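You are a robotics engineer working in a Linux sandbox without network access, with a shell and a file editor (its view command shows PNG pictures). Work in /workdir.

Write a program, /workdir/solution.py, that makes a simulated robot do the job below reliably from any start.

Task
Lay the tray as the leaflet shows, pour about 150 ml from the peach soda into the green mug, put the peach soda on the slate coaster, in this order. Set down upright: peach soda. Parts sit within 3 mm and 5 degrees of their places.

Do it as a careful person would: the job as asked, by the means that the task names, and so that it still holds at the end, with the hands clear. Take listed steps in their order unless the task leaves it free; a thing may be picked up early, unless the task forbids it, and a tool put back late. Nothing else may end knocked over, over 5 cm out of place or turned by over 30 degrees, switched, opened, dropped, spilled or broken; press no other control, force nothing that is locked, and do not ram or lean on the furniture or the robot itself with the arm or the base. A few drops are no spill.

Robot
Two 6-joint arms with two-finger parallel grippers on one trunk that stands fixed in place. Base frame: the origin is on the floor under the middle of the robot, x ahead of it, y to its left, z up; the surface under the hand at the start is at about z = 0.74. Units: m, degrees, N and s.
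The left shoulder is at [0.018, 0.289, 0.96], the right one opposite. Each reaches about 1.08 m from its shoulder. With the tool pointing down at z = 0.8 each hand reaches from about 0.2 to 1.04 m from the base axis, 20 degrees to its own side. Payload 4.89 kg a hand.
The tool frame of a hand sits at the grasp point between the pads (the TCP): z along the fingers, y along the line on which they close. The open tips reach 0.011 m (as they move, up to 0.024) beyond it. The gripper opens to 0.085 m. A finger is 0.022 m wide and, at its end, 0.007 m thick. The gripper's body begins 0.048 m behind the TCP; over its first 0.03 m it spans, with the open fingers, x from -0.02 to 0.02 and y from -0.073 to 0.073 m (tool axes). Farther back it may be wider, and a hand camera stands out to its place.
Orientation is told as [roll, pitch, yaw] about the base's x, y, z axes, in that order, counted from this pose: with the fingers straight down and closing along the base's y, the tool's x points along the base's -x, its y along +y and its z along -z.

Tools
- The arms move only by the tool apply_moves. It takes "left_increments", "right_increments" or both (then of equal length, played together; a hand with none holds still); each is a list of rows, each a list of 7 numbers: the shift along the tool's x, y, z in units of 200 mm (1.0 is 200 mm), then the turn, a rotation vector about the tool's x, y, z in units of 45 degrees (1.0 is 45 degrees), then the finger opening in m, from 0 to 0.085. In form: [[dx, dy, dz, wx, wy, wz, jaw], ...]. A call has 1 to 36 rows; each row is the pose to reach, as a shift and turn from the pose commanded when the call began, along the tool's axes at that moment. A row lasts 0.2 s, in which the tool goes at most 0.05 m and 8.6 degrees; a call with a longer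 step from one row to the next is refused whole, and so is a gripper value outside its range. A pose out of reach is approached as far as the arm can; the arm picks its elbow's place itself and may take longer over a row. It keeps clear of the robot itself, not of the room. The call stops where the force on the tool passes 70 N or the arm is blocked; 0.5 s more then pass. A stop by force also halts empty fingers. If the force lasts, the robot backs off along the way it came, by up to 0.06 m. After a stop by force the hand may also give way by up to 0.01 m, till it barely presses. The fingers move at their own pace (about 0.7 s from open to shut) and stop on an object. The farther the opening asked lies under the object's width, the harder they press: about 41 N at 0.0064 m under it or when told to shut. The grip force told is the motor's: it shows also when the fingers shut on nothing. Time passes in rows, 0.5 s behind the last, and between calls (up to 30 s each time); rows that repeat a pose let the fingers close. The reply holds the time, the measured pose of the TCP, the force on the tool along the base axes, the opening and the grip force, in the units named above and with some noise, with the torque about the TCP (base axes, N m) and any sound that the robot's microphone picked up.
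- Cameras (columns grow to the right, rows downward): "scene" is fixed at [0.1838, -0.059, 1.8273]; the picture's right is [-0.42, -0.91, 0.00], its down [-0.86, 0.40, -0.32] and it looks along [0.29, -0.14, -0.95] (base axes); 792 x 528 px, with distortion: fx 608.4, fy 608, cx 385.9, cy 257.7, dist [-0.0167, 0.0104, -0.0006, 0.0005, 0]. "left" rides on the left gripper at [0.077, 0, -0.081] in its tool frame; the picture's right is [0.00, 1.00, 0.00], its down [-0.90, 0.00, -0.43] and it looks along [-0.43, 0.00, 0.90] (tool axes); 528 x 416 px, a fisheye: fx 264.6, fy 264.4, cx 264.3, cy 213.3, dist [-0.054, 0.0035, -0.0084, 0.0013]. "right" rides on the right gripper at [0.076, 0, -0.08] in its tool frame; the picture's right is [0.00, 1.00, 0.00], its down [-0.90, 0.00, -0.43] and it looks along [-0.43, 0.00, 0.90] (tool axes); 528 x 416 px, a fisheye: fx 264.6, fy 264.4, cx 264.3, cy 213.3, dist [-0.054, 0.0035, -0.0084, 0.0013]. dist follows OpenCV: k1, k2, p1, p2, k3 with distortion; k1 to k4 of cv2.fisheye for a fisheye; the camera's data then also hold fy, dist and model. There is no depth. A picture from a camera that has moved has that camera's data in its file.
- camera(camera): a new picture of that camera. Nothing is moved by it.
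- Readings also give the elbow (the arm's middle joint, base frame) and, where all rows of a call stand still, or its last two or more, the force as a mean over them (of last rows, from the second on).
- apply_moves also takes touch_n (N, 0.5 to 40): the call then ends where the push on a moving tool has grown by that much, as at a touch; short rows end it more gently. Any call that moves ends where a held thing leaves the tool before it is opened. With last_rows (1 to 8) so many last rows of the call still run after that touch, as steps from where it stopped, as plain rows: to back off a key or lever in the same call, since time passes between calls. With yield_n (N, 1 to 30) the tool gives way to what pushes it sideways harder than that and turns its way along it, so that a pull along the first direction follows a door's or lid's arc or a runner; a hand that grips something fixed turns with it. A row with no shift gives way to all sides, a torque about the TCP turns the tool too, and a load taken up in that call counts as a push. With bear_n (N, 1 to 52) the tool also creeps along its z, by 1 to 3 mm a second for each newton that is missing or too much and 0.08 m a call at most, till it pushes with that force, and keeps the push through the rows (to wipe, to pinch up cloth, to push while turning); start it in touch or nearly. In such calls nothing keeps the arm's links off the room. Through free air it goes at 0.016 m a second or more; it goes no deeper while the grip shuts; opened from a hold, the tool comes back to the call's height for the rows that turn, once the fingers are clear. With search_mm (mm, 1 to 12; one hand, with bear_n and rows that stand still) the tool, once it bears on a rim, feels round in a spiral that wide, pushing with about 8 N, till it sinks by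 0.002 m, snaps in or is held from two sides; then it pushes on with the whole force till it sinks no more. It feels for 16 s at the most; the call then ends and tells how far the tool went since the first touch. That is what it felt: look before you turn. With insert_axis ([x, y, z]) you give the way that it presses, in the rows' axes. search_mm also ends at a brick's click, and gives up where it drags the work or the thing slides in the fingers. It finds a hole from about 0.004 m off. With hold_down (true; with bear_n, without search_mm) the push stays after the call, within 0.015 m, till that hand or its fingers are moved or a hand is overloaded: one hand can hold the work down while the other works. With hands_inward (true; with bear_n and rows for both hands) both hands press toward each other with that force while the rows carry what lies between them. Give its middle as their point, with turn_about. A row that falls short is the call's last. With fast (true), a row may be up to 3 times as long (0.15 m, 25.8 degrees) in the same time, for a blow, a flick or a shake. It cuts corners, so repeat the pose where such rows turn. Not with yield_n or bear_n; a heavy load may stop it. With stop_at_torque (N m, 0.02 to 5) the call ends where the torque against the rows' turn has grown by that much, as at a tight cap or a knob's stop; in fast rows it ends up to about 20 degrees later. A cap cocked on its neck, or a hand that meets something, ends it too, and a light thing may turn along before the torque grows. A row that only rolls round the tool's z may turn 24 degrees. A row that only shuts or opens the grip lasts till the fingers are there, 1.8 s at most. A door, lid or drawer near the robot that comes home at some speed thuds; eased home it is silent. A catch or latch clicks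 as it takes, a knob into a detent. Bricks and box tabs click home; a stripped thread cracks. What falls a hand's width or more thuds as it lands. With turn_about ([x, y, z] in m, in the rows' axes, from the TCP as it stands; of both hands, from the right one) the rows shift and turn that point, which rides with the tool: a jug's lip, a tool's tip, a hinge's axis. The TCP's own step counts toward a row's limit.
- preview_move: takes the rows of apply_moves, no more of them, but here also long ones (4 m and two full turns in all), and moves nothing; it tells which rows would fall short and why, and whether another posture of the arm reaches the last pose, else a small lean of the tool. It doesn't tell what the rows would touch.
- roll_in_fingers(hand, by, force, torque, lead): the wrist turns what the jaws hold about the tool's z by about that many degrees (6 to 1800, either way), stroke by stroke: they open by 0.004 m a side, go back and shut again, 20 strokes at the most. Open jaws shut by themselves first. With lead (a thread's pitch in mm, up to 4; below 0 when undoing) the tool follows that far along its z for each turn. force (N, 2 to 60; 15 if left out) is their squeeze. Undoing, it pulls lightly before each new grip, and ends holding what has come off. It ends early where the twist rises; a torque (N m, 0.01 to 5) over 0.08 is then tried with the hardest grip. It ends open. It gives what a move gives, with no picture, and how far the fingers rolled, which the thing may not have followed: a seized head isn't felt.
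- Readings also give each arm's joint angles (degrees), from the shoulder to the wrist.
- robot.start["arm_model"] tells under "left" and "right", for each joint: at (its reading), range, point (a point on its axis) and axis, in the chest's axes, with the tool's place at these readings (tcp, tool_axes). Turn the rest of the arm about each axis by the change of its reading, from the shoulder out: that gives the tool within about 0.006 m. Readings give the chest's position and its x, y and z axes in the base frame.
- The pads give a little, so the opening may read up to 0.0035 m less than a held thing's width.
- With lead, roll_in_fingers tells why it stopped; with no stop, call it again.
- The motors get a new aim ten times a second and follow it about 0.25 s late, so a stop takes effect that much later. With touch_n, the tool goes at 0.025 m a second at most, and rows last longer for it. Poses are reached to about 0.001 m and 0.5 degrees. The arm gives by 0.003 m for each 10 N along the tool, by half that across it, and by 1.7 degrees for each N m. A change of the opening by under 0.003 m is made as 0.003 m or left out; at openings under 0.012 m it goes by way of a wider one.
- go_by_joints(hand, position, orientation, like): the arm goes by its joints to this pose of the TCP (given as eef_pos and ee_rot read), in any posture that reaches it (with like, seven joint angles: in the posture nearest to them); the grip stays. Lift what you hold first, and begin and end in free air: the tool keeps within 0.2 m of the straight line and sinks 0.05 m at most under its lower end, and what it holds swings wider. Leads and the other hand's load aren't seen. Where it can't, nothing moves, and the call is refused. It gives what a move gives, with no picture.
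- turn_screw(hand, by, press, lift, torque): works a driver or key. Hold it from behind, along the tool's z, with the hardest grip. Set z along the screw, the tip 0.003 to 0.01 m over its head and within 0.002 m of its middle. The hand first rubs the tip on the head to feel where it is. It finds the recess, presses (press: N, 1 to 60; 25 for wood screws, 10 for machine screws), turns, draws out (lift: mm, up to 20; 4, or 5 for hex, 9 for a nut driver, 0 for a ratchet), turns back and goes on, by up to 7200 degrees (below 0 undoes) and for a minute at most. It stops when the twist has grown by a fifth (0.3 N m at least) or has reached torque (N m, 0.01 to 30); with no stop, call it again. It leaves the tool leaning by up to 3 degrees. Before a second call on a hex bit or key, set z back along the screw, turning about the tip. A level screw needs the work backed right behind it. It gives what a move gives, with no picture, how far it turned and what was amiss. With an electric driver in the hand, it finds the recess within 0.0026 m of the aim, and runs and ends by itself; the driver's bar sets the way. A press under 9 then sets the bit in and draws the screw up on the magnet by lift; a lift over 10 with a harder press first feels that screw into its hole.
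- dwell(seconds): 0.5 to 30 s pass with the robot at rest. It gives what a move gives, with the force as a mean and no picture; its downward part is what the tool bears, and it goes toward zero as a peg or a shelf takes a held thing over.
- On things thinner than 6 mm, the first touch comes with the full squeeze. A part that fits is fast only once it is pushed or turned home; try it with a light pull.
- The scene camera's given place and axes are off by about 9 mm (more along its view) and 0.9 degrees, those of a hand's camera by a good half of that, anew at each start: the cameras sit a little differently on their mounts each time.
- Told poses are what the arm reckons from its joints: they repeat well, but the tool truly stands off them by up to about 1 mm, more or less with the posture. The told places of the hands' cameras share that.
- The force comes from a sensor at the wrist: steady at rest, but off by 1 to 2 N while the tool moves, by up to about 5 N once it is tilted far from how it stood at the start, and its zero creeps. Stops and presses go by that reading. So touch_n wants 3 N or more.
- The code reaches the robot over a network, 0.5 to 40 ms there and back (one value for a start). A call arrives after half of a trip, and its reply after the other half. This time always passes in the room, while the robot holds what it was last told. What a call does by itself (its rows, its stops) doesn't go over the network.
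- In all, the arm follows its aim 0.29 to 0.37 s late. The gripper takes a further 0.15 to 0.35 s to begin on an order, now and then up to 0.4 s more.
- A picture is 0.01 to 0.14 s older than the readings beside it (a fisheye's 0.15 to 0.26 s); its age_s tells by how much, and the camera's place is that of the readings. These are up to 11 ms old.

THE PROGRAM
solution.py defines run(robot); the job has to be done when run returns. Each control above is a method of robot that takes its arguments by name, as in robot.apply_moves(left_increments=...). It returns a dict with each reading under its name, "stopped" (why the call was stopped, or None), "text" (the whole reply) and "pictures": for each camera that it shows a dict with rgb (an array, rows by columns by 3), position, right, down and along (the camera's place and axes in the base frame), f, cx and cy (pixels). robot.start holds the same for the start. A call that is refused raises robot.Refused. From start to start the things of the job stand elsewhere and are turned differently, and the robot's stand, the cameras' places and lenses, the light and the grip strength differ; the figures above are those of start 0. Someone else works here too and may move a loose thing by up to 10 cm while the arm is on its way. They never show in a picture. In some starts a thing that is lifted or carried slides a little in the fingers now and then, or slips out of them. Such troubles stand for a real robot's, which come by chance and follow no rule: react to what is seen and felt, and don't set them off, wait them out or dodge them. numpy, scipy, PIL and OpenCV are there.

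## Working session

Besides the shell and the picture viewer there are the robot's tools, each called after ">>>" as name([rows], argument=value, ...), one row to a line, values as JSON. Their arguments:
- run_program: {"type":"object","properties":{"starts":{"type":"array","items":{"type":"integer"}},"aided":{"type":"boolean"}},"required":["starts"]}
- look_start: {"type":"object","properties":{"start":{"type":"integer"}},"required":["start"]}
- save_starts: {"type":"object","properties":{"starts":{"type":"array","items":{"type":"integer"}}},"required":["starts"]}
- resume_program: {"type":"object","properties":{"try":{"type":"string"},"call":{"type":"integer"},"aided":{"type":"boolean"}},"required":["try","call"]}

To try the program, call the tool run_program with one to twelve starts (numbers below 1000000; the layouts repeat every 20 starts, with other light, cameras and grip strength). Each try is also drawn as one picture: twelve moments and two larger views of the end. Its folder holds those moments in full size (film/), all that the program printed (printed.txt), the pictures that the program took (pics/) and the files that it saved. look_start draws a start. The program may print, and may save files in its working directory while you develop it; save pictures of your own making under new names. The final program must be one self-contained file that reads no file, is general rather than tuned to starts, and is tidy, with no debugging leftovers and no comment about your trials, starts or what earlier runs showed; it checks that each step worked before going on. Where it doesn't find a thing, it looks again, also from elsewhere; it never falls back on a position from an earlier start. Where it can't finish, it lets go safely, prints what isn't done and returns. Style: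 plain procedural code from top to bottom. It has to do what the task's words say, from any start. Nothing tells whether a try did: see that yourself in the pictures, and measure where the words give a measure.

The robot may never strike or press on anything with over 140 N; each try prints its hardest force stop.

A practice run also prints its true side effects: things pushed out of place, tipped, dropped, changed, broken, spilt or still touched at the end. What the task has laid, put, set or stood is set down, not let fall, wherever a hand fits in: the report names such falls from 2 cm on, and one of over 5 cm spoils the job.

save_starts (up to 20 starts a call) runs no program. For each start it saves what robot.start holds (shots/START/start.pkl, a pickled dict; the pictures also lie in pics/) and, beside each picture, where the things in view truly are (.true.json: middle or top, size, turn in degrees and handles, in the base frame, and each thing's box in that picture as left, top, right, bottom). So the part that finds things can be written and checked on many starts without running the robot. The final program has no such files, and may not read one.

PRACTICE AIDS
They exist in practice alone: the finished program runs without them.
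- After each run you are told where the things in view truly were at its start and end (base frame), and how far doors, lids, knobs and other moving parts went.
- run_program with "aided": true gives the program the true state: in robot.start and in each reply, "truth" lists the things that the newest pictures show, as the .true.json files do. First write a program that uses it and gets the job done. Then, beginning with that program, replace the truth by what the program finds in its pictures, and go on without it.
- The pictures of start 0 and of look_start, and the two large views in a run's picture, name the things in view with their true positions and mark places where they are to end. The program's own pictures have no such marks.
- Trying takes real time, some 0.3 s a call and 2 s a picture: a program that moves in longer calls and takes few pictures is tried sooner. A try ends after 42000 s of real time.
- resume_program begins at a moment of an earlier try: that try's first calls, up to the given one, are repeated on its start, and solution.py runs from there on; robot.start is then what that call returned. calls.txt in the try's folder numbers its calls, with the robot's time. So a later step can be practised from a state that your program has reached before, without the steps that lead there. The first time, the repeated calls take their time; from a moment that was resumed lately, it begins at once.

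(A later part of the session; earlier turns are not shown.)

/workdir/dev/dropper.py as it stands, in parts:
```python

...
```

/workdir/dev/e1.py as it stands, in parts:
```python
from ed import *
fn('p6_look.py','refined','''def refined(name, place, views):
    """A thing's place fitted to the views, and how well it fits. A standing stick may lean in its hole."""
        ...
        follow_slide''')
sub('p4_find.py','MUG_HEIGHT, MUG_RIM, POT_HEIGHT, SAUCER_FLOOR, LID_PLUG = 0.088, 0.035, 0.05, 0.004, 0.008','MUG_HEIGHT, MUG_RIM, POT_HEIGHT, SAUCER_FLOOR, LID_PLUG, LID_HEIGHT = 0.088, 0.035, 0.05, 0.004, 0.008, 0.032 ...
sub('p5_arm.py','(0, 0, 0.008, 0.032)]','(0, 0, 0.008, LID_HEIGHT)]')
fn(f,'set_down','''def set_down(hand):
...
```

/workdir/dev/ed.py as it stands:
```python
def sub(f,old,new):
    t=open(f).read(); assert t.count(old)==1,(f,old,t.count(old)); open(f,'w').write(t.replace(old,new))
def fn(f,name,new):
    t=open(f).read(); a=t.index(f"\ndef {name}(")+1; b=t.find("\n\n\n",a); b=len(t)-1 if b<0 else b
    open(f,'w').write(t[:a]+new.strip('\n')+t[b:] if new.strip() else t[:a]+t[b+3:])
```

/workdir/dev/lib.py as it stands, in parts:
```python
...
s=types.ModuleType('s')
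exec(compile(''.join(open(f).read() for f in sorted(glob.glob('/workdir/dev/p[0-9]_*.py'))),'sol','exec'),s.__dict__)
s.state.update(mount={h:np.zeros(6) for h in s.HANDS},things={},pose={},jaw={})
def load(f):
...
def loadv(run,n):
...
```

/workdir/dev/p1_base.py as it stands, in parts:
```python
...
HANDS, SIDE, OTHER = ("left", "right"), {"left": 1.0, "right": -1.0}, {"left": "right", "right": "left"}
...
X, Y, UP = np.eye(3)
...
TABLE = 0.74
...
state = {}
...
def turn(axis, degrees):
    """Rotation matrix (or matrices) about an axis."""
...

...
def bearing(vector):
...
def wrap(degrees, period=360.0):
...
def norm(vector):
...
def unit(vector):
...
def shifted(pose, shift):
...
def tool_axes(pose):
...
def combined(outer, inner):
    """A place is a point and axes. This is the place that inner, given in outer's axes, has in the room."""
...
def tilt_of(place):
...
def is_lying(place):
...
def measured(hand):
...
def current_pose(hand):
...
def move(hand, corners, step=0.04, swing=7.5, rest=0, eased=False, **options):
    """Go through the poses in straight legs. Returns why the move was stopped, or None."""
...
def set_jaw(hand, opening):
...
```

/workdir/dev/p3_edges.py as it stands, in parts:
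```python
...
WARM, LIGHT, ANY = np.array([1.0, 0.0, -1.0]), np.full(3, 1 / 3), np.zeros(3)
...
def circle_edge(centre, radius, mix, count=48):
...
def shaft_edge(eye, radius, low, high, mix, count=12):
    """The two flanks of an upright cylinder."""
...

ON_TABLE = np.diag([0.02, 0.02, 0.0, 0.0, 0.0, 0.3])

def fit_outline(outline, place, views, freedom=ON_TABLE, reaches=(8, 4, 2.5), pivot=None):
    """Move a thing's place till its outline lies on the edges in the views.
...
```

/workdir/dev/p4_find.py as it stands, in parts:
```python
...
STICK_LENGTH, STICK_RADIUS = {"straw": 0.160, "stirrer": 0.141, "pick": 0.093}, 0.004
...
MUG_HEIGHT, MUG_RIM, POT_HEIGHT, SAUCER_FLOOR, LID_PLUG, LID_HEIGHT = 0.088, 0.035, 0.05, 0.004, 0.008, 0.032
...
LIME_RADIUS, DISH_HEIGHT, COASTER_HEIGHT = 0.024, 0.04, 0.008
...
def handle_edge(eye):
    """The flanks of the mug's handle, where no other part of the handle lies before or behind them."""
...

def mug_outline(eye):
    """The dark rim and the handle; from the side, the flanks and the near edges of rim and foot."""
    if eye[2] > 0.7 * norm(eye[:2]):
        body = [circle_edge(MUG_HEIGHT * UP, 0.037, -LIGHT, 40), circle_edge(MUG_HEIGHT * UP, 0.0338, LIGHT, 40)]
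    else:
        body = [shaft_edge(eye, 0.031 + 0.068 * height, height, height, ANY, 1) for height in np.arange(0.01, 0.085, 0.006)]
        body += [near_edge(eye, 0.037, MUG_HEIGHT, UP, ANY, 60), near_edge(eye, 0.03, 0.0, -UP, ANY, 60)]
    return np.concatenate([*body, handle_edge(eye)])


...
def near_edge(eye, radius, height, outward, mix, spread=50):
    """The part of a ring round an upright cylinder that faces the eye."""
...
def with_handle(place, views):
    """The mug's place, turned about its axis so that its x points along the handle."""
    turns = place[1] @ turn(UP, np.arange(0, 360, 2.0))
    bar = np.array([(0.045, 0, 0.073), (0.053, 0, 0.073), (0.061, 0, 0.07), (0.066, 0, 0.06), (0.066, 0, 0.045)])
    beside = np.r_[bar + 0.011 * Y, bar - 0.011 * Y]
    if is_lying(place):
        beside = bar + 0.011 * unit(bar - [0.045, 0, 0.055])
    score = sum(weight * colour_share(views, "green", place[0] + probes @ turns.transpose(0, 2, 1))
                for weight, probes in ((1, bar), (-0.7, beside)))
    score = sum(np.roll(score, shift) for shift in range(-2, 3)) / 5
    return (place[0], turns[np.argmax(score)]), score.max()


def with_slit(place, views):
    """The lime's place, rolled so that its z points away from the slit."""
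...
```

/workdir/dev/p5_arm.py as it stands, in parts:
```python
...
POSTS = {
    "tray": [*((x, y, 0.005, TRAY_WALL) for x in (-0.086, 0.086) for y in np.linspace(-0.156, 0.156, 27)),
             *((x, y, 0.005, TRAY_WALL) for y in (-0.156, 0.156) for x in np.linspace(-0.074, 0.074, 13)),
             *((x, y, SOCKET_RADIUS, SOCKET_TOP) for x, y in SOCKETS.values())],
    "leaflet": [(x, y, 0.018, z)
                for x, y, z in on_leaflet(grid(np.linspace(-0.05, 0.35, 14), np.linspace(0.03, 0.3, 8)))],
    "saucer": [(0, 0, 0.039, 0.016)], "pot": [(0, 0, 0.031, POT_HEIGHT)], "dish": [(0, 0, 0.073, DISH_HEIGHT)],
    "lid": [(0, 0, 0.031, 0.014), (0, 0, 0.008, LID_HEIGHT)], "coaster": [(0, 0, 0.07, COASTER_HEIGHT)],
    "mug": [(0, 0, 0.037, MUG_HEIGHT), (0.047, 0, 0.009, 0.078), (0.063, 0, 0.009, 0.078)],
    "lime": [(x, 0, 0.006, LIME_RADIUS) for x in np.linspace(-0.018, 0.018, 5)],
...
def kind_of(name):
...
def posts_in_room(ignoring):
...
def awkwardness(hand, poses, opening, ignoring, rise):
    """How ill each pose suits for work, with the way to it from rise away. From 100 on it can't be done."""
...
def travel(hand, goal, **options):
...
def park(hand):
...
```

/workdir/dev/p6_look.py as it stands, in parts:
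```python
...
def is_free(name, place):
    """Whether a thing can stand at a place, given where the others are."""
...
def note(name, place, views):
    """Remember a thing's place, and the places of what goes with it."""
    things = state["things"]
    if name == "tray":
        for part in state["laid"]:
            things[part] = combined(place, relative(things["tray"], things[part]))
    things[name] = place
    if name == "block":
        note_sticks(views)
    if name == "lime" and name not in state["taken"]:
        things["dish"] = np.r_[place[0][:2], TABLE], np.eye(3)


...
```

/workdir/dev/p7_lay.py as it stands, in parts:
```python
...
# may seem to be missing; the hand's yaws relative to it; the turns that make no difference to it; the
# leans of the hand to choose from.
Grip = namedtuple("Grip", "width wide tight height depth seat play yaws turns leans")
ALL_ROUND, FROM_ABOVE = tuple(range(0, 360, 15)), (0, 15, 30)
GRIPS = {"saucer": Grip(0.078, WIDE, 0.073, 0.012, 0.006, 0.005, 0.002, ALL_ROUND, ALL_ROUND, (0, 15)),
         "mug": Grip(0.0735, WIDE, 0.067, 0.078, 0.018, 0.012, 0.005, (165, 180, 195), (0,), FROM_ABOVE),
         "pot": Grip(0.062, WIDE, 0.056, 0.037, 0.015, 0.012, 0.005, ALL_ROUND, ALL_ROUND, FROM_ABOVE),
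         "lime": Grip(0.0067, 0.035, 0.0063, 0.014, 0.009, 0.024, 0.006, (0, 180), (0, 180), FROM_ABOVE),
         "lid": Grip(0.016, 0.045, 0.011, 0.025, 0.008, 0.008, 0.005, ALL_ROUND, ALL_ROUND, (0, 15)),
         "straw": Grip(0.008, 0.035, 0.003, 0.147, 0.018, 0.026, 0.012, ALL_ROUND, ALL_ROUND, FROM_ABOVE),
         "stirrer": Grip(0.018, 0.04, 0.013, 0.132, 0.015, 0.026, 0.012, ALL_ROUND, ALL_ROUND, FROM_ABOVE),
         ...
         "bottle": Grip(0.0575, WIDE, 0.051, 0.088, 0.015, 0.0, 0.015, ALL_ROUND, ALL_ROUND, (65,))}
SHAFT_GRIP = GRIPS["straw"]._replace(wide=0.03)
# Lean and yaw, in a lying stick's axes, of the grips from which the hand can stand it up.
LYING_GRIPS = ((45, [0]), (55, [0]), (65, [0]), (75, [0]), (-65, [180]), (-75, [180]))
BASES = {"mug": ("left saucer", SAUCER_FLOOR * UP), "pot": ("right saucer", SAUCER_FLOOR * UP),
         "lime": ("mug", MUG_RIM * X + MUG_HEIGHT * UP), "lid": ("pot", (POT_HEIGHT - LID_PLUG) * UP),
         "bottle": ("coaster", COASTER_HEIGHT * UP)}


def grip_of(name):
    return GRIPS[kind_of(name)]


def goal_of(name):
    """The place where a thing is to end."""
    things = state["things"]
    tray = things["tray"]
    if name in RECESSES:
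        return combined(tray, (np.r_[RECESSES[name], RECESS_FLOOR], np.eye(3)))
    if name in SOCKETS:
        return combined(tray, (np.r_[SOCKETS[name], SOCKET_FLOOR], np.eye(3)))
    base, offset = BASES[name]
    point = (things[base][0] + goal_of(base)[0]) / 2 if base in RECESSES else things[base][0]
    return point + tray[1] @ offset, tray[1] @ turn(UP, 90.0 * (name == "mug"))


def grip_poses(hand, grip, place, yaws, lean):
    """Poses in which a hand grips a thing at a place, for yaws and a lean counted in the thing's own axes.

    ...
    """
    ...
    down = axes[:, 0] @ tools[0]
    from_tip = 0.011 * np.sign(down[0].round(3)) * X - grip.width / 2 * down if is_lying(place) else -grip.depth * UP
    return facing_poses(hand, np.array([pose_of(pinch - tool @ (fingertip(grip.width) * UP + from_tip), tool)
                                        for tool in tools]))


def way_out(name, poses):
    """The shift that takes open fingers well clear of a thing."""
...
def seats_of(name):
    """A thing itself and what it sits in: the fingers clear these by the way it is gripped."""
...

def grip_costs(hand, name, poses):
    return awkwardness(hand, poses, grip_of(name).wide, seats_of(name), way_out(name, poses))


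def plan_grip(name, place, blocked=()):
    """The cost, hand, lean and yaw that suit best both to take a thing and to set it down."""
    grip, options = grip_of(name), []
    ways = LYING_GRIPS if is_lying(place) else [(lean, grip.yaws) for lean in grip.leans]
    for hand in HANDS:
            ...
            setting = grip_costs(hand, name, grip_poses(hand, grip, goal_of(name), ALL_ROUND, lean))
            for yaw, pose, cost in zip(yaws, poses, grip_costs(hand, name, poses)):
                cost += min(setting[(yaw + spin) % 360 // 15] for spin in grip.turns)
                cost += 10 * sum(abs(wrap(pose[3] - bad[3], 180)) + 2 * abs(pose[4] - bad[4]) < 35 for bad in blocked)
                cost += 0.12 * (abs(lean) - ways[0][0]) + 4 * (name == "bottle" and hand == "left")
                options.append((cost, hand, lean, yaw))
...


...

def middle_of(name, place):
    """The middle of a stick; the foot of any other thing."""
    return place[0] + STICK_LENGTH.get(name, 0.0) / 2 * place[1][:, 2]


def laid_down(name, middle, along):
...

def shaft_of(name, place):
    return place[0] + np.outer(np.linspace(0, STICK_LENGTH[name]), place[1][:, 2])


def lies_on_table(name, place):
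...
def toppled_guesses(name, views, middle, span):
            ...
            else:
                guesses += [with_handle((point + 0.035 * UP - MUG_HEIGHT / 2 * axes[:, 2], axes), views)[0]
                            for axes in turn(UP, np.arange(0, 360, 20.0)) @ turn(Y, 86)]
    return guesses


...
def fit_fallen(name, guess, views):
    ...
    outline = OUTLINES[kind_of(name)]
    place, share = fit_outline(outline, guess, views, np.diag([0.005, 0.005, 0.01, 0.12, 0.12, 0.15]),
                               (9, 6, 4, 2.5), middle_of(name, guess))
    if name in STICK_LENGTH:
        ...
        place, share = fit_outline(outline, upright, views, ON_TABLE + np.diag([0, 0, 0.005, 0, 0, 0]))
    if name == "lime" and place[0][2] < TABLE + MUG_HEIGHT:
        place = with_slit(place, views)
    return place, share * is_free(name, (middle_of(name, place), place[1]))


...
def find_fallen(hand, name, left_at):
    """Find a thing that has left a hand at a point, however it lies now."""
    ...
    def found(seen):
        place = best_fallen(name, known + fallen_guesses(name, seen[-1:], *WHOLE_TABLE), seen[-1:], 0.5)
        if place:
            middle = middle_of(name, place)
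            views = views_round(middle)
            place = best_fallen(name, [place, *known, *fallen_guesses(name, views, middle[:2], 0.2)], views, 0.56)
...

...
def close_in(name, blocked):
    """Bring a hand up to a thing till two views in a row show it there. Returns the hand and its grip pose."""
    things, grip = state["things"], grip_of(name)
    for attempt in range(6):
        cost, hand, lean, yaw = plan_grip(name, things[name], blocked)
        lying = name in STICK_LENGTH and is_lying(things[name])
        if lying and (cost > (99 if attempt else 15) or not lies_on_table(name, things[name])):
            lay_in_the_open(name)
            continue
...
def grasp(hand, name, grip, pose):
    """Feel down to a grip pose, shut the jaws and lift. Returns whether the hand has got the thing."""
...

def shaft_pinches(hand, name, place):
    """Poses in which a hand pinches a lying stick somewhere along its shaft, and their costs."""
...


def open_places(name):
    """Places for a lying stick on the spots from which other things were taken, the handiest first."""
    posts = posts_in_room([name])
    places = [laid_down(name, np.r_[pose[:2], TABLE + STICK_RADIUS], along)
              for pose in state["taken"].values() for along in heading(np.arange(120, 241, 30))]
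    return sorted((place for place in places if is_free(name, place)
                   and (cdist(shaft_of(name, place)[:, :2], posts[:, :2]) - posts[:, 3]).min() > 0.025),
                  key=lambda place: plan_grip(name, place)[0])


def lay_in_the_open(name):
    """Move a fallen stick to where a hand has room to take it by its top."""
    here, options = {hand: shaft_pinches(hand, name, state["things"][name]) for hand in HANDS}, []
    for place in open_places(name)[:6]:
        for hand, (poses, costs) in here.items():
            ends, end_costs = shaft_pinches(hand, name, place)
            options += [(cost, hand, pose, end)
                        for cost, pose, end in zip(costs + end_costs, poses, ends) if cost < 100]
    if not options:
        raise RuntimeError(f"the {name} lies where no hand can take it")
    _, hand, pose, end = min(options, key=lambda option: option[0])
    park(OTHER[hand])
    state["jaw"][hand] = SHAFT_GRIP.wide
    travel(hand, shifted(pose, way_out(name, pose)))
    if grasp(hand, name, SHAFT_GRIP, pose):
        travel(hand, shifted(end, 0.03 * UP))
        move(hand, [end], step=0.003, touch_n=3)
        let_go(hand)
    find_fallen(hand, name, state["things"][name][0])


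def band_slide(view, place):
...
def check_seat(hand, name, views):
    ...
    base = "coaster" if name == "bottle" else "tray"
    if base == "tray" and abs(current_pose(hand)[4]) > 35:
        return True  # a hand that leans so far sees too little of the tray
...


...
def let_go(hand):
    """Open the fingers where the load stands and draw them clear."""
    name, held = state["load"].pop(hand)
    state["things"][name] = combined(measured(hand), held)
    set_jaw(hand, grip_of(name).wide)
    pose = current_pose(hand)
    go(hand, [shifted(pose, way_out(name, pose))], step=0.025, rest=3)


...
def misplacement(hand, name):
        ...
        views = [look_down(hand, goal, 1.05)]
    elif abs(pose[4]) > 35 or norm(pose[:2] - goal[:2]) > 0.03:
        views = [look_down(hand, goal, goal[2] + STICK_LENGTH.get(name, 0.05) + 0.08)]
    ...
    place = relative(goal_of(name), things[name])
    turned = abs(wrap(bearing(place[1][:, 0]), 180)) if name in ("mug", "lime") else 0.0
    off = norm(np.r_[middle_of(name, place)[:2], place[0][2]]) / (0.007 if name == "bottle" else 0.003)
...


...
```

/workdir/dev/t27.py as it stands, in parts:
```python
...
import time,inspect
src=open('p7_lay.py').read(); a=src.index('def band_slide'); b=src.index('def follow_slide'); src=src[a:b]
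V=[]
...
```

View /tmp/mug.png

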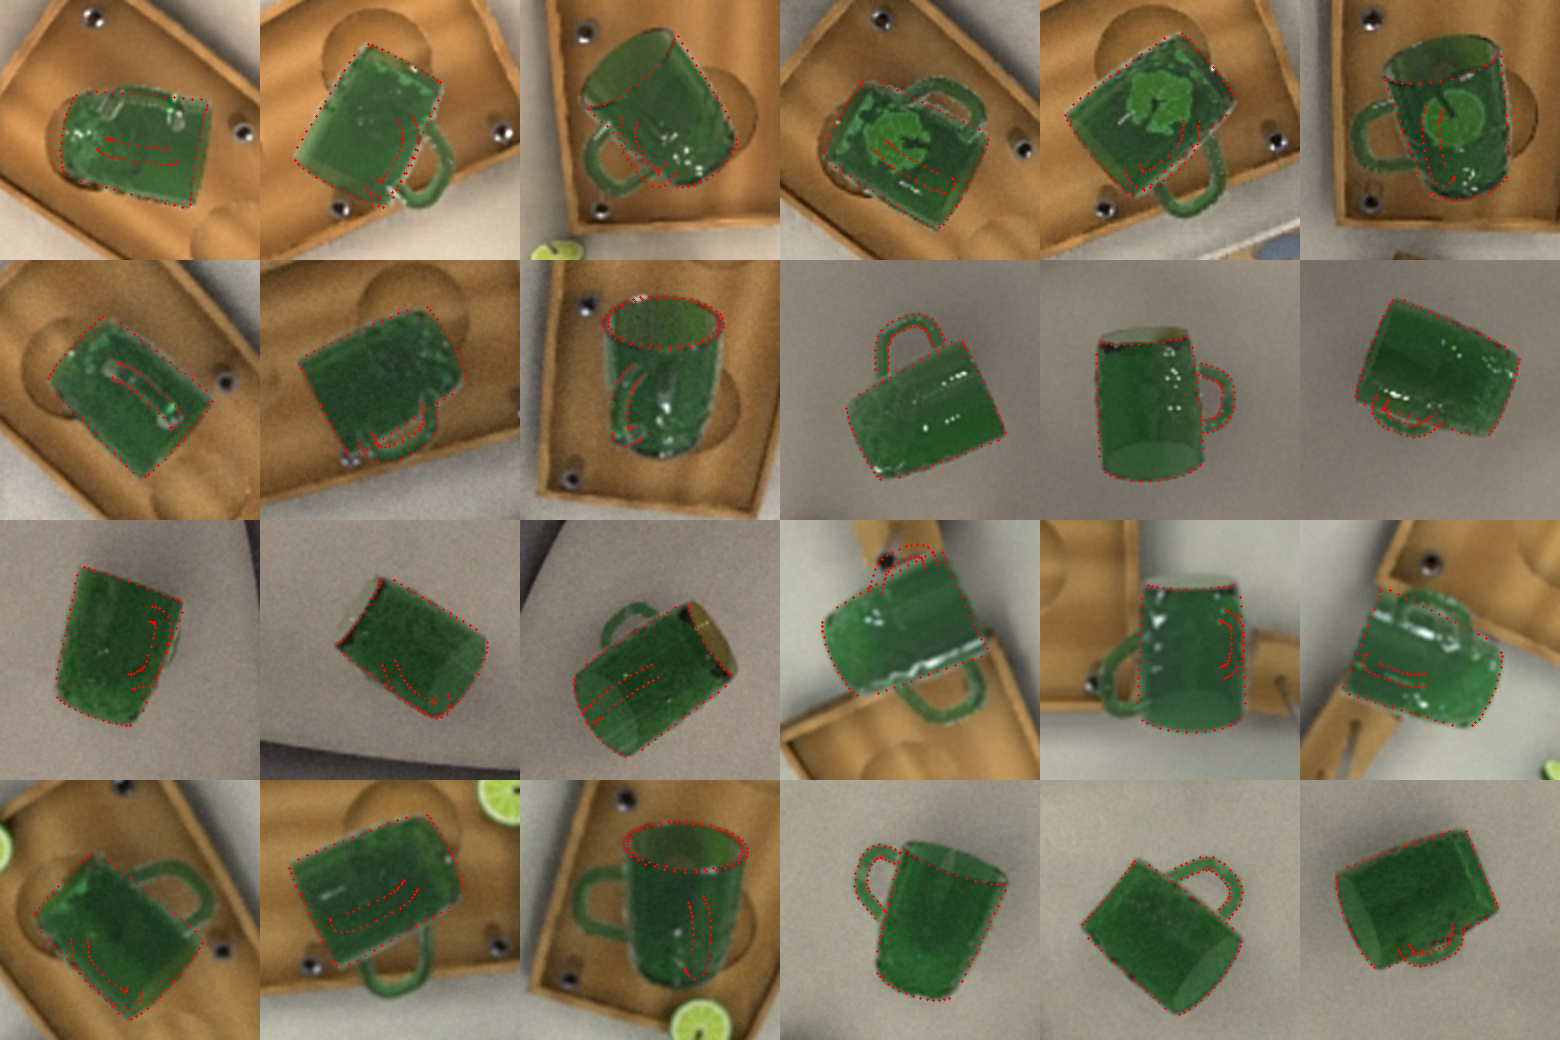

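```bash
cd /workdir/dev && cat > /tmp/e.py <<'EOF'
import sys; sys.path.insert(0,'/workdir/dev')
from ed import *
fn('p4_find.py','mug_outline','''def mug_from_the_side(eye):
    """The mug's flanks and ends, and as much of the handle as stands out from them."""
    flanks = [shaft_edge(eye, 0.031 + 0.068 * height, height, height, ANY, 1) for height in np.linspace(0.01, 0.082, 13)]
    ends = [near_edge(eye * np.sign((height * UP - eye) @ outward), radius, height, outward, ANY, 55)
            for radius, height, outward in ((0.037, MUG_HEIGHT, UP), (0.03, 0.0, -UP))]
    handle = handle_edge(eye)
    beside = np.abs(unit(np.cross(handle[:, 0] - eye, UP)) @ eye) > 0.039
    return np.concatenate([*flanks, *ends, handle[beside]])


def mug_outline(eye):
    if eye[2] < 0.85 * norm(eye[:2]):
        return mug_from_the_side(eye)
    return np.concatenate([circle_edge(MUG_HEIGHT * UP, 0.037, -LIGHT, 40),
                           circle_edge(MUG_HEIGHT * UP, 0.0338, LIGHT, 40), handle_edge(eye)])
''')
sub('p7_lay.py','''    if name == "lime" and place[0][2] < TABLE + MUG_HEIGHT:
        place = with_slit(place, views)
''','''    elif name == "mug":
        place, share = fit_outline(outline, with_handle(place, views)[0], views, ANY_WAY, (5, 2.5))
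''')
sub('p7_lay.py','''np.diag([0.005, 0.005, 0.01, 0.12, 0.12, 0.15]),
                               (9, 6''','''ANY_WAY, (9, 6''')
sub('p3_edges.py','''ON_TABLE = np.diag([0.02, 0.02, 0.0, 0.0, 0.0, 0.3])''','''ON_TABLE, ANY_WAY = np.diag([0.02, 0.02, 0.0, 0.0, 0.0, 0.3]), np.diag([0.005, 0.005, 0.01, 0.12, 0.12, 0.15])''')
sub('p7_lay.py','''        if place:
            things[name] = place
        return bool(place)''','''        if place and name == "lime" and min(norm(place[0] - point) for point, _ in known) > 0.01:
            place = with_slit(place, views)
        if place:
            things[name] = place
        return bool(place)''')
# grips
sub('p7_lay.py','''SHAFT_GRIP = GRIPS["straw"]._replace(wide=0.03)
''','''SHAFT_GRIP = GRIPS["straw"]._replace(wide=0.03)
# A mug on its side is first stood on its saucer anyhow. A lime on its face is pinched by its edge.
LYING_MUG_GRIP = GRIPS["mug"]._replace(height=0.075, depth=0.01, turns=ALL_ROUND, leans=(45, 35),
                                       yaws=[yaw for yaw in ALL_ROUND if abs(wrap(yaw, 180)) <= 60])
FLAT_LIME_GRIP = Grip(0.048, 0.064, 0.047, -0.019, -0.01, 0.024, 0.006, (90, 270), (0, 180), (35,))
ROLLED_LIME_GRIP = GRIPS["lime"]._replace(leans=sorted(range(-60, 61, 15), key=abs))
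''')
fn('p7_lay.py','grip_of','''def grip_of(name):
    """How a thing is gripped, given how it stands or lies."""
    place = state["things"][name]
    if name == "lime" and tilt_of(place) > 8:
        return FLAT_LIME_GRIP if abs(place[1][2, 1]) > 0.7 else ROLLED_LIME_GRIP
    return LYING_MUG_GRIP if name == "mug" and is_lying(place) else GRIPS[kind_of(name)]
''')
sub('p7_lay.py','''    from_tip = 0.011 * np.sign(down[0].round(3)) * X - grip.width / 2 * down if is_lying(place) else -grip.depth * UP
''','''    corner = 0.011 * np.sign(down[0].round(3)) * X - grip.width / 2 * down
    from_tip = corner if grip.stick and is_lying(place) else -grip.depth * UP
''')
sub('p7_lay.py','''# leans of the hand to choose from.
Grip = namedtuple("Grip", "width wide tight height depth seat play yaws turns leans")''','''# leans of the hand to choose from; whether it is a stick.
Grip = namedtuple("Grip", "width wide tight height depth seat play yaws turns leans stick", defaults=[False])''')
t=open('p7_lay.py').read(); t=t.replace('0.026, 0.012, ALL_ROUND, ALL_ROUND, FROM_ABOVE)','0.026, 0.012, ALL_ROUND, ALL_ROUND, FROM_ABOVE, True)'); open('p7_lay.py','w').write(t)
sub('p7_lay.py','ways = LYING_GRIPS if is_lying(place) else','ways = LYING_GRIPS if grip.stick and is_lying(place) else')
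fn('p7_lay.py','grip_costs','''def grip_costs(hand, name, poses):
    """How ill each pose suits a grip. The fingers have to come from above and close about level."""
    _, askew, upward = tool_axes(poses)[:, 2].T
    return (awkwardness(hand, poses, grip_of(name).wide, seats_of(name), way_out(name, poses))
            + np.interp(np.abs(askew), [0.25, 0.42, 0.43], [0, 10, 100]) + 100 * (upward > -0.1))
''')
sub('p7_lay.py','''        lying = name in STICK_LENGTH and is_lying(things[name])
        if lying and (cost''','''        grip, lying = grip_of(name), is_lying(things[name])
        if grip.stick and lying and (cost''')
sub('p7_lay.py','''    things, grip = state["things"], grip_of(name)
    for attempt in range(6):''','''    things = state["things"]
    for attempt in range(6):''')
sub('p7_lay.py','''    state["things"][name] = combined(measured(hand), held)
    set_jaw(hand, grip_of(name).wide)
''','''    place = combined(measured(hand), held)
    set_jaw(hand, grip_of(name).wide)
    state["things"][name] = place
''')
sub('p7_lay.py','abs(current_pose(hand)[4]) > 35:','abs(current_pose(hand)[4]) > STEEP_LEAN:')
sub('p7_lay.py','elif abs(pose[4]) > 35 or','elif abs(pose[4]) > STEEP_LEAN or')
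sub('p7_lay.py','ALL_ROUND, FROM_ABOVE = tuple(range(0, 360, 15)), (0, 15, 30)','ALL_ROUND, FROM_ABOVE, STEEP_LEAN = tuple(range(0, 360, 15)), (0, 15, 30), 33')
sub('p7_lay.py','turned = abs(wrap(bearing(place[1][:, 0]), 180)) if name in ("mug", "lime") else 0.0','turned = abs(wrap(bearing(place[1][:, 0]), 360 / len(GRIPS[name].turns))) if name in ("mug", "lime") else 0.0')
sub('p7_lay.py','''                cost += 10 * sum(abs''','''                cost += 100 * (tool_axes(pose)[2, 2] > -0.4)
                cost += 10 * sum(abs''')
EOF
python3 /tmp/e.py; export OMP_NUM_THREADS=1; python3 t34.py mug
cat > t35.py <<'EOF'
from lib import *
for name in('lime','mug'):
    for r,(p,n) in pickle.load(open(f'fallen/{name}29.pkl','rb')).items():
        loadv(f'029_start{r}',n); T=s.state['things']
        for k in('left saucer','right saucer')+(('mug','pot') if name=='lime' else ()): T[k]=s.goal_of(k)
        T[name]=p; c,h,lean,yaw=s.plan_grip(name,p); g=s.grip_of(name); P=s.grip_poses(h,g,p,[yaw],lean)
        print(name,r,round(c),h,lean,yaw,'take',s.grip_costs(h,name,P),P[0]*[1e3,1e3,1e3,1,1,1])
EOF
python3 t35.py
```

```text
140 first [(np.float64(0.8), 10)] q 0.80 next 0.58 err [-10.72  -6.64   6.94] tilt 75/75 yaw 117/47 xz 0.96 19s
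141 first [(np.float64(0.87), 31)] q 0.77 next 0.48 err [-12.72  -2.34   9.31] tilt 79/79 yaw 61/20 xz 0.97 20s
142 first [(np.float64(0.81), 5)] q 0.73 next 0.55 err [-0.6   1.04 -0.66] tilt 76/74 yaw 38/39 xz 0.89 19s
143 first [(np.float64(0.91), 2)] q 0.92 next 0.56 err [ 1.18 -0.7  -0.25] tilt 89/89 yaw 111/111 xz -0.48 19s
144 first [(np.float64(0.83), 11)] q 0.91 next 0.62 err [-14.56   8.95  25.95] tilt 89/89 yaw -110/-28 xz 1.00 18s
145 first [(np.float64(0.8), 15)] q 0.79 next 0.77 err [ 0.7  -0.85 -0.89] tilt 89/89 yaw -90/-90 xz 0.62 20s
146 first [(np.float64(0.91), 30)] q 0.73 next 0.56 err [-19.81  -4.14  13.59] tilt 78/78 yaw 118/20 xz 0.98 20s
147 first [(np.float64(0.89), 29)] q 0.83 next 0.59 err [ 1.16  0.93 -0.77] tilt 88/89 yaw 154/154 xz -0.48 19s
lime 140 10 left -45 0 take [4.8] [639.87 131.4  795.71   2.48 -18.     0.  ]
lime 141 101 right 35 270 take [100.62] [550.85 194.65 769.98 -24.69 -54.91   0.4 ]
lime 142 101 right 35 270 take [100.91] [528.8  292.35 760.67 -74.93 -55.38   0.21]
lime 143 4 left 35 270 take [2.8] [634.06 304.14 761.11  83.63 -55.72  -0.7 ]
lime 144 20 right 35 270 take [19.05] [590.03 304.69 762.   -73.39 -54.81   0.37]
lime 145 0 left 0 0 take [0.07] [533.19 339.71 791.89  -1.9   -0.     0.  ]
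lime 146 205 right 35 270 take [104.29] [643.88 279.96 781.64 -92.17 -73.91   2.07]
lime 147 2 left 35 270 take [1.44] [383.24 278.5  765.25  23.   -56.36   0.64]
mug 140 0 left 35 195 take [1.04] [569.04 -23.98 802.23 -53.17 -39.24  12.77]
mug 141 1 right 35 195 take [2.15] [654.56 -21.29 796.97 -74.32 -44.1    4.68]
mug 142 2 left 35 210 take [3.4] [651.39  59.98 799.3  -80.38 -40.7    6.54]
mug 143 99 left 35 300 take [100.03] [951.54 565.7  779.52  21.35 -54.34   1.43]
mug 144 99 right 35 180 take [100.18] [1044.46  472.11  780.02   61.3   -54.08    0.15]
mug 145 100 left 45 120 take [100.02] [713.41 293.74 778.7    0.3  -43.82  -7.96]
mug 146 1 left 35 180 take [2.56] [704.61 169.13 798.7  -72.71 -43.06   2.34]
mug 147 -1 left 35 300 take [0.28] [538.77 441.14 779.79  65.16 -53.23   1.01]
```

```bash
cd /workdir/dev && cat > /tmp/e.py <<'EOF'
import sys; sys.path.insert(0,'/workdir/dev')
from ed import *
sub('p4_find.py','''    beside = np.r_[bar + 0.011 * Y, bar - 0.011 * Y]
    if is_lying(place):
        beside = bar + 0.011 * unit(bar - [0.045, 0, 0.055])
''','''    beside = -0.7, np.r_[bar + 0.011 * Y, bar - 0.011 * Y]
    if is_lying(place):
        beside = -1.0, bar + 0.011 * unit([0.045, 0, 0.055] - bar)
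''')
sub('p4_find.py','((1, bar), (-0.7, beside))','((1, bar), beside)')
fn('p7_lay.py','grip_costs','''def grip_costs(hand, name, poses):
    return awkwardness(hand, poses, grip_of(name).wide, seats_of(name), way_out(name, poses))


def slant_costs(poses):
    """To keep off the table, the fingers have to come from above and close about level."""
    _, askew, upward = tool_axes(poses)[:, 2].T
    return np.interp(np.abs(askew), [0.25, 0.42, 0.43], [0, 10, 100]) + 100 * (upward > -0.4)
''')
sub('p7_lay.py','''                cost += 100 * (tool_axes(pose)[2, 2] > -0.4)
''','')
sub('p7_lay.py','zip(yaws, poses, grip_costs(hand, name, poses)):','zip(yaws, poses, grip_costs(hand, name, poses) + slant_costs(poses)):')
sub('p7_lay.py','0.12 * (abs(lean) - ways[0][0])','0.12 * abs(abs(lean) - ways[0][0])')
fn('p7_lay.py','middle_of','''def middle_of(name, place):
    """The middle of a stick or of the lying mug; the origin of any other thing."""
    length = MUG_HEIGHT if name == "mug" and is_lying(place) else STICK_LENGTH.get(name, 0.0)
    return place[0] + length / 2 * place[1][:, 2]
''')
fn('p7_lay.py','shaft_of','''def shaft_of(name, place):
    return np.linspace(place[0], 2 * middle_of(name, place) - place[0])
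''')
fn('p7_lay.py','shaft_pinches','''def side_pinches(hand, name, grip, place):
    """Poses in which a hand can pick a lying thing up just to move it, and their costs."""
    leans = [(yaw, sign * lean) for lean in range(45, 136, 15) for sign, yaw in ((1, 0), (-1, 180))]
    if name == "lime":
        ways = [(grip._replace(height=-0.008, depth=0.003), (place[0], place[1] @ roll), grip.yaws, 90)
                for roll in turn(Y, np.arange(0, 360, 20))]
    elif name == "mug":
        ways = [(grip, place, yaw + np.arange(-60, 61, 15) if abs(lean) > 45 else grip.yaws, lean) for yaw, lean in leans]
    else:
        ways = [(grip._replace(height=height), place, [yaw], lean)
                for height in np.arange(0.008, GRIPS[name].height - 0.025, 0.005) for yaw, lean in leans]
    poses = np.concatenate([grip_poses(hand, *way) for way in ways])
    costs = [awkwardness(hand, poses, jaw, [name], way_out(name, poses)) for jaw in (grip.width + 0.004, grip.wide)]
    return poses, np.max(costs, 0) + slant_costs(poses) + 60 * norm(poses[:, :2] - middle_of(name, place)[:2])
''')
fn('p7_lay.py','open_places','''def open_places(name):
    """Level places for a lying thing on the spots from which things were taken, the handiest first."""
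    axes, posts = state["things"][name][1], posts_in_room([name])
    own, level = (axes[:, 1], UP) if name == "lime" else (axes[:, 2], X + Y)
    axes = Rotation.from_rotvec(np.cross(own, unit(own * level))).as_matrix() @ axes
    height, room = {"lime": (0.0035, 0.045), "mug": (0.036, 0.075)}.get(name, (STICK_RADIUS, 0.025))
    places = [(np.r_[pose[:2], TABLE + height] - middle_of(name, (np.zeros(3), turned)), turned)
              for pose in state["taken"].values() for turned in turn(UP, np.arange(0, 360, 30)) @ axes]
    return sorted((place for place in places if is_free(name, (place[0] - height * UP, place[1]))
                   and (cdist(shaft_of(name, place)[:, :2], posts[:, :2]) - posts[:, 3]).min() > room),
                  key=lambda place: plan_grip(name, place)[0])
''')
fn('p7_lay.py','lay_in_the_open','''def lay_in_the_open(name):
    """Move a lying thing to where a hand has room to take it and stand it up."""
    grip, options = SHAFT_GRIP if name in STICK_LENGTH else grip_of(name), []
    here = {hand: side_pinches(hand, name, grip, state["things"][name]) for hand in HANDS}
    for place in open_places(name)[:8]:
        for hand, (poses, costs) in here.items():
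            ends, end_costs = side_pinches(hand, name, grip, place)
            options += [(cost, hand, pose, end)
                        for cost, pose, end in zip(costs + end_costs, poses, ends) if cost < 100]
    if not options:
        raise RuntimeError(f"the {name} lies where no hand can take it")
    _, hand, pose, end = min(options, key=lambda option: option[0])
    park(OTHER[hand])
    state["jaw"][hand] = grip.wide
    travel(hand, shifted(pose, way_out(name, pose)))
    if grasp(hand, name, grip, pose):
        travel(hand, shifted(end, 0.03 * UP))
        move(hand, [end], step=0.003, touch_n=3)
        let_go(hand)
    find_fallen(hand, name, state["things"][name][0])
''')
sub('p7_lay.py','''        if grip.stick and lying and (cost > (99 if attempt else 15) or not lies_on_table(name, things[name])):''','''        if lying and (cost > (99 if attempt else 15) or (grip.stick and not lies_on_table(name, things[name]))):''')
EOF
python3 /tmp/e.py; export OMP_NUM_THREADS=1; python3 t34.py mug
cat >> t35.py <<'EOF'
        if c>15:
            s.state['taken']={k:np.r_[pickle.load(open(f'../runs/029_start{r}/v9.pkl','rb'))['state']['things'][k][0],0,0,0] for k in('left saucer','right saucer','mug')+(('pot','lime') if name=='lime' else ())}
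            here={h:s.side_pinches(h,name,g,p) for h in s.HANDS}; O=s.open_places(name)
            print('   relay',len(O),{h:round(here[h][1].min()) for h in here},[(round(s.plan_grip(name,o)[0]),round(min((here[h][1]+s.side_pinches(h,name,g,o)[1]).min() for h in here))) for o in O[:8]])
EOF
python3 t35.py
```

```text
140 first [(np.float64(0.87), 1)] q 0.82 next 0.50 err [ 0.29 -1.14  1.09] tilt 75/75 yaw 48/47 xz 0.66 20s
141 first [(np.float64(0.9), 4)] q 0.83 next 0.50 err [-0.54 -0.7  -0.62] tilt 80/79 yaw 21/20 xz 0.47 20s
142 first [(np.float64(0.58), 28)] q 0.59 next 0.48 err [ -7.14 -11.35 -35.35] tilt 106/74 yaw -73/39 xz -0.96 21s
143 first [(np.float64(0.9), 2)] q 0.92 next 0.47 err [ 1.17 -0.71 -0.21] tilt 89/89 yaw 111/111 xz -0.48 20s
144 first [(np.float64(0.71), 49)] q 0.88 next 0.64 err [-0.78  2.23 -0.  ] tilt 89/89 yaw -28/-28 xz -0.48 19s
145 first [(np.float64(0.68), 7)] q 0.80 next 0.54 err [ 0.72 -0.83 -0.94] tilt 89/89 yaw -90/-90 xz 0.61 20s
146 first [(np.float64(0.86), 3)] q 0.79 next 0.46 err [-2.12 -1.3  -0.03] tilt 79/78 yaw 21/20 xz 0.30 20s
147 first [(np.float64(0.93), 1)] q 0.84 next 0.57 err [ 1.13  0.95 -0.72] tilt 88/89 yaw 154/154 xz -0.49 20s
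lime 140 10 left -45 0 take [4.8] [639.87 131.4  795.71   2.48 -18.     0.  ]
lime 141 101 right 35 270 take [100.62] [550.85 194.65 769.98 -24.69 -54.91   0.4 ]
   relay 48 {'left': 0, 'right': 0} [(2, 0), (2, 1), (2, 1), (2, 1), (2, 0), (2, 1), (2, 7), (3, 0)]
lime 142 101 right 35 270 take [100.91] [528.8  292.35 760.67 -74.93 -55.38   0.21]
   relay 48 {'left': 3, 'right': 3} [(1, 4), (2, 3), (2, 3), (2, 3), (2, 3), (2, 4), (2, 4), (3, 3)]
lime 143 4 left 35 270 take [2.8] [634.06 304.14 761.11  83.63 -55.72  -0.7 ]
lime 144 20 right 35 270 take [19.05] [590.03 304.69 762.   -73.39 -54.81   0.37]
   relay 48 {'left': 15, 'right': 81} [(1, 15), (1, 15), (1, 16), (1, 16), (1, 16), (1, 17), (2, 15), (2, 16)]
lime 145 0 left 0 0 take [0.07] [533.19 339.71 791.89  -1.9   -0.     0.  ]
lime 146 205 right 35 270 take [104.29] [643.88 279.96 781.64 -92.17 -73.91   2.07]
   relay 48 {'left': 101, 'right': 100} [(1, 101), (1, 102), (1, 101), (1, 102), (2, 102), (2, 102), (2, 101), (2, 101)]
lime 147 2 left 35 270 take [1.44] [383.24 278.5  765.25  23.   -56.36   0.64]
mug 140 1 left 45 240 take [1.03] [568.76 -23.37 802.05 -52.8  -29.44  12.82]
mug 141 2 left 45 240 take [2.18] [654.91 -20.46 795.84 -75.02 -34.85  -1.24]
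mug 142 13 left 45 0 take [12.55] [641.91 124.5  779.57  96.39 -60.82  -3.16]
mug 143 100 left 45 300 take [100.03] [950.98 565.46 780.26  21.35 -44.33   1.4 ]
   relay 6 {'left': 2, 'right': 102} [(2, 4), (2, 4), (3, 5), (4, 6), (43, 8), (101, 5)]
mug 144 100 right 45 60 take [100.19] [1043.93  471.85  780.87   61.73  -43.75   -1.19]
   relay 24 {'left': 5, 'right': 102} [(0, 8), (0, 9), (1, 9), (1, 9), (1, 10), (1, 9), (1, 9), (1, 10)]
mug 145 100 left 45 120 take [100.01] [713.39 293.91 778.8    0.5  -43.64  -7.82]
   relay 8 {'left': 102, 'right': 202} [(1, 105), (1, 105), (1, 105), (1, 106), (1, 106), (2, 106), (2, 106), (10, 123)]
mug 146 3 left 45 240 take [3.41] [705.83 170.14 796.67 -75.18 -34.09 -11.95]
mug 147 0 left 45 300 take [0.29] [538.45 440.62 780.59  65.18 -43.19   0.84]
```

```bash
cd /workdir/dev && cat > /tmp/e.py <<'EOF'
import sys; sys.path.insert(0,'/workdir/dev')
from ed import *
sub('p4_find.py','''    score = sum(np.roll(score, shift) for shift in range(-2, 3)) / 5
''','''    score = sum(np.roll(score, shift) for shift in range(-2, 3)) / 5 - (turns[:, 2, 0] < -0.6)
''')
sub('p4_find.py','beside = -1.0, bar','beside = -0.9, bar')
sub('p4_find.py','so that its x points along the handle."""','so that its x points along the handle, which is never under it."""')
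sub('p5_arm.py','''"pot": [(0, 0, 0.031, POT_HEIGHT)], "dish": [(0, 0, 0.073, DISH_HEIGHT)],
''','''"pot": [(0, 0, 0.031, POT_HEIGHT)],
    "dish": [(x, 0, 0.04, DISH_HEIGHT) for x in (-0.035, 0.035)],
''')
sub('p6_look.py','things["dish"] = np.r_[place[0][:2], TABLE], np.eye(3)','things["dish"] = np.r_[place[0][:2], TABLE], place[1]')
fn('p7_lay.py','seats_of','''def seats_of(name, poses):
    """A thing itself and what it sits on: the fingers clear these by the way it is gripped."""
    seats = {"mug": ["left saucer"], "pot": ["right saucer"], "lime": ["dish", "mug"], "lid": ["pot"]}.get(name, [])
    tops = [state["things"][seat][0][2] + POSTS[kind_of(seat)][0][3] for seat in seats]
    return name, *(seat for seat, top in zip(seats, tops) if poses[:, 2].max() > top)
''')
sub('p7_lay.py','seats_of(name), way_out','seats_of(name, poses), way_out')
EOF
python3 /tmp/e.py; export OMP_NUM_THREADS=1; python3 t34.py mug; python3 t35.py | grep -A1 ^lime | cut -c1-110; cat > x16.py <<'EOF'

def DROPS(): return ['mug','lime']
_bring=bring
def bring(name):
    if name in ('left saucer','mug','lime'): _bring(name)
def review(a): raise RuntimeError('test over')
EOF
./build.sh hooks.py dry.py dropper.py x16.py; python3 chk.py
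```

```text
140 first [(np.float64(0.87), 1)] q 0.83 next 0.50 err [ 0.29 -1.13  1.17] tilt 75/75 yaw 47/47 xz 0.66 18s
141 first [(np.float64(0.9), 4)] q 0.75 next 0.53 err [-15.62  -3.02   9.76] tilt 79/79 yaw 101/20 xz 0.98 20s
142 first [(np.float64(0.61), 20)] q 0.48 next 0.47 err [-1.52 -1.28 -2.06] tilt 106/74 yaw 37/39 xz 0.87 19s
143 first [(np.float64(0.9), 2)] q 0.92 next 0.46 err [ 1.18 -0.69 -0.26] tilt 89/89 yaw 111/111 xz -0.48 16s
144 first [(np.float64(0.88), 4)] q 0.88 next 0.64 err [-0.8   2.25 -0.04] tilt 89/89 yaw -28/-28 xz -0.48 16s
145 first [(np.float64(0.68), 7)] q 0.80 next 0.60 err [ 0.72 -0.83 -0.94] tilt 89/89 yaw -90/-90 xz 0.61 17s
146 first [(np.float64(0.86), 3)] q 0.80 next 0.44 err [-2.11 -1.28  0.03] tilt 79/78 yaw 21/20 xz 0.30 16s
147 first [(np.float64(0.93), 1)] q 0.84 next 0.59 err [ 1.13  0.94 -0.76] tilt 88/89 yaw 154/154 xz -0.49 16s
lime 140 10 left -45 0 take [4.8] [639.87 131.4  795.71   2.48 -18.     0.  ]
lime 141 101 right 35 270 take [100.62] [550.85 194.65 769.98 -24.69 -54.91   0.4 ]
   relay 48 {'left': 0, 'right': 0} [(2, 0), (2, 1), (2, 1), (2, 0), (2, 7), (3, 1), (3, 1), (4, 7)]
lime 142 101 right 35 270 take [100.91] [528.8  292.35 760.67 -74.93 -55.38   0.21]
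   relay 48 {'left': 1, 'right': 0} [(2, 1), (2, 0), (2, 1), (2, 1), (3, 1), (3, 3), (3, 1), (3, 2)]
lime 143 4 left 35 270 take [2.81] [634.06 304.14 761.11  83.63 -55.72  -0.7 ]
lime 144 101 right 35 270 take [100.88] [590.03 304.69 762.   -73.39 -54.81   0.37]
   relay 48 {'left': 2, 'right': 68} [(1, 3), (1, 3), (1, 3), (2, 3), (2, 2), (3, 3), (3, 3), (4, 3)]
lime 145 0 left 0 0 take [0.07] [533.19 339.71 791.89  -1.9   -0.     0.  ]
lime 146 205 right 35 270 take [104.29] [643.88 279.96 781.64 -92.17 -73.91   2.07]
   relay 48 {'left': 101, 'right': 100} [(1, 101), (2, 102), (2, 101), (2, 101), (2, 102), (2, 101), (2, 102),
lime 147 101 left 35 270 take [100.13] [383.24 278.5  765.25  23.   -56.36   0.64]
   relay 48 {'left': 100, 'right': 100} [(2, 101), (3, 101), (4, 201), (4, 101), (4, 101), (4, 101), (7, 102),
2023 ../solution.py
unused {'traceback'}
pads_outline unused {'eye'}
run UNDEFINED {'trouble'}
pour unused {'hand', 'empty', 'yaw', 'poured'}
ml_in_mug unused {'empty', 'view'}
run UNDEFINED {'Dropper'}
review unused {'a'}
long [(537, 121), (1433, 122), (1930, 258), (1931, 233), (1953, 168), (1959, 211), (1968, 130), (1971, 186), (1972, 212), (1983, 281), (1984, 123), (1985, 193), (2008, 126), (2011, 149)] lines 2023
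```

```bash
cd /workdir/dev && cat > /tmp/e.py <<'EOF'
import sys; sys.path.insert(0,'/workdir/dev')
from ed import *
sub('p4_find.py','beside = -0.9, bar + 0.011 * unit([0.045, 0, 0.055] - bar)','beside = -1.0, bar + 0.011 * unit(bar - [0.045, 0, 0.055])')
sub('p4_find.py','''    flanks = [shaft_edge(eye, 0.031 + 0.068 * height, height, height, ANY, 1) for height in np.linspace(0.01, 0.082, 13)]''','''    flanks = [shaft_edge(eye, 0.031 + 0.068 * z, z, z, ANY, 1) for z in np.linspace(0.01, 0.082, 13)]''')
sub('p7_lay.py','''else grip.yaws, lean) for yaw, lean in leans]''','''else grip.yaws, lean)
                for yaw, lean in leans]''')
EOF
python3 /tmp/e.py; export OMP_NUM_THREADS=1; python3 t34.py mug
```

```text
140 first [(np.float64(0.81), 9)] q 0.70 next 0.62 err [-17.48 -11.71   4.91] tilt 75/75 yaw -174/47 xz 0.86 21s
141 first [(np.float64(0.89), 6)] q 0.77 next 0.49 err [-12.75  -2.27   9.67] tilt 79/79 yaw 61/20 xz 0.96 21s
142 first [(np.float64(0.59), 28)] q 0.73 next 0.52 err [-0.62  1.08 -0.64] tilt 76/74 yaw 37/39 xz 0.89 20s
143 first [(np.float64(0.91), 2)] q 0.91 next 0.46 err [ 1.18 -0.69 -0.23] tilt 89/89 yaw 111/111 xz -0.48 18s
144 first [(np.float64(0.85), 41)] q 0.90 next 0.56 err [-14.25   8.78  26.05] tilt 89/89 yaw -59/-28 xz 1.00 17s
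145 first [(np.float64(0.78), 15)] q 0.81 next 0.50 err [ 0.67 -0.84 -0.96] tilt 89/89 yaw -91/-90 xz 0.62 17s
146 first [(np.float64(0.89), 30)] q 0.77 next 0.54 err [-21.05  -4.49  13.66] tilt 78/78 yaw 135/20 xz 0.97 17s
147 first [(np.float64(0.93), 1)] q 0.83 next 0.58 err [ 1.14  0.93 -0.74] tilt 88/89 yaw 154/154 xz -0.49 17s
```

```bash
cd /workdir/dev && cat > /tmp/e.py <<'EOF'
import sys; sys.path.insert(0,'/workdir/dev')
from ed import *
sub('p4_find.py','unit(bar - [0.045, 0, 0.055])','unit([0.045, 0, 0.055] - bar)')
sub('p7_lay.py','''                guesses += [with_handle((point + 0.035 * UP - MUG_HEIGHT / 2 * axes[:, 2], axes), views)[0]
                            for axes in turn(UP, np.arange(0, 360, 20.0)) @ turn(Y, 86)]''','''                guesses += [(point + 0.035 * UP - MUG_HEIGHT / 2 * axes[:, 2], axes)
                            for axes in turn(UP, np.arange(0, 360, 20.0)) @ turn(Y, -84)]''')
sub('p7_lay.py','''        place, share = fit_outline(outline, with_handle(place, views)[0], views, ANY_WAY, (5, 2.5))
''','''        rolled = fit_outline(outline, with_handle(place, views)[0], views, ANY_WAY, (5, 2.5))
        place, share = rolled if rolled[1] > share - 0.08 else (place, share - 0.08)
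''')
EOF
python3 /tmp/e.py; export OMP_NUM_THREADS=1; python3 t34.py mug;  ./build.sh hooks.py dry.py dropper.py x16.py
```

```text
140 first [(np.float64(0.89), 1)] q 0.82 next 0.51 err [ 0.3  -1.14  1.07] tilt 75/75 yaw 47/47 xz 0.66 17s
141 first [(np.float64(0.9), 6)] q 0.83 next 0.52 err [-0.6  -0.72 -0.5 ] tilt 80/79 yaw 21/20 xz 0.47 18s
142 first [(np.float64(0.81), 5)] q 0.67 next 0.63 err [-8.92  0.13  0.99] tilt 76/74 yaw 116/39 xz 0.97 17s
143 first [(np.float64(0.9), 2)] q 0.92 next 0.47 err [ 1.16 -0.71 -0.24] tilt 89/89 yaw 111/111 xz -0.48 17s
144 first [(np.float64(0.72), 38)] q 0.88 next 0.62 err [-0.81  2.23 -0.08] tilt 89/89 yaw -28/-28 xz -0.48 17s
145 first [(np.float64(0.86), 2)] q 0.80 next 0.48 err [ 0.68 -0.88 -0.94] tilt 89/89 yaw -91/-90 xz 0.61 18s
146 first [(np.float64(0.87), 3)] q 0.80 next 0.49 err [-2.14 -1.28  0.12] tilt 79/78 yaw 21/20 xz 0.30 17s
147 first [(np.float64(0.94), 1)] q 0.84 next 0.59 err [ 1.14  0.95 -0.75] tilt 88/89 yaw 154/154 xz -0.49 17s
2025 ../solution.py
```

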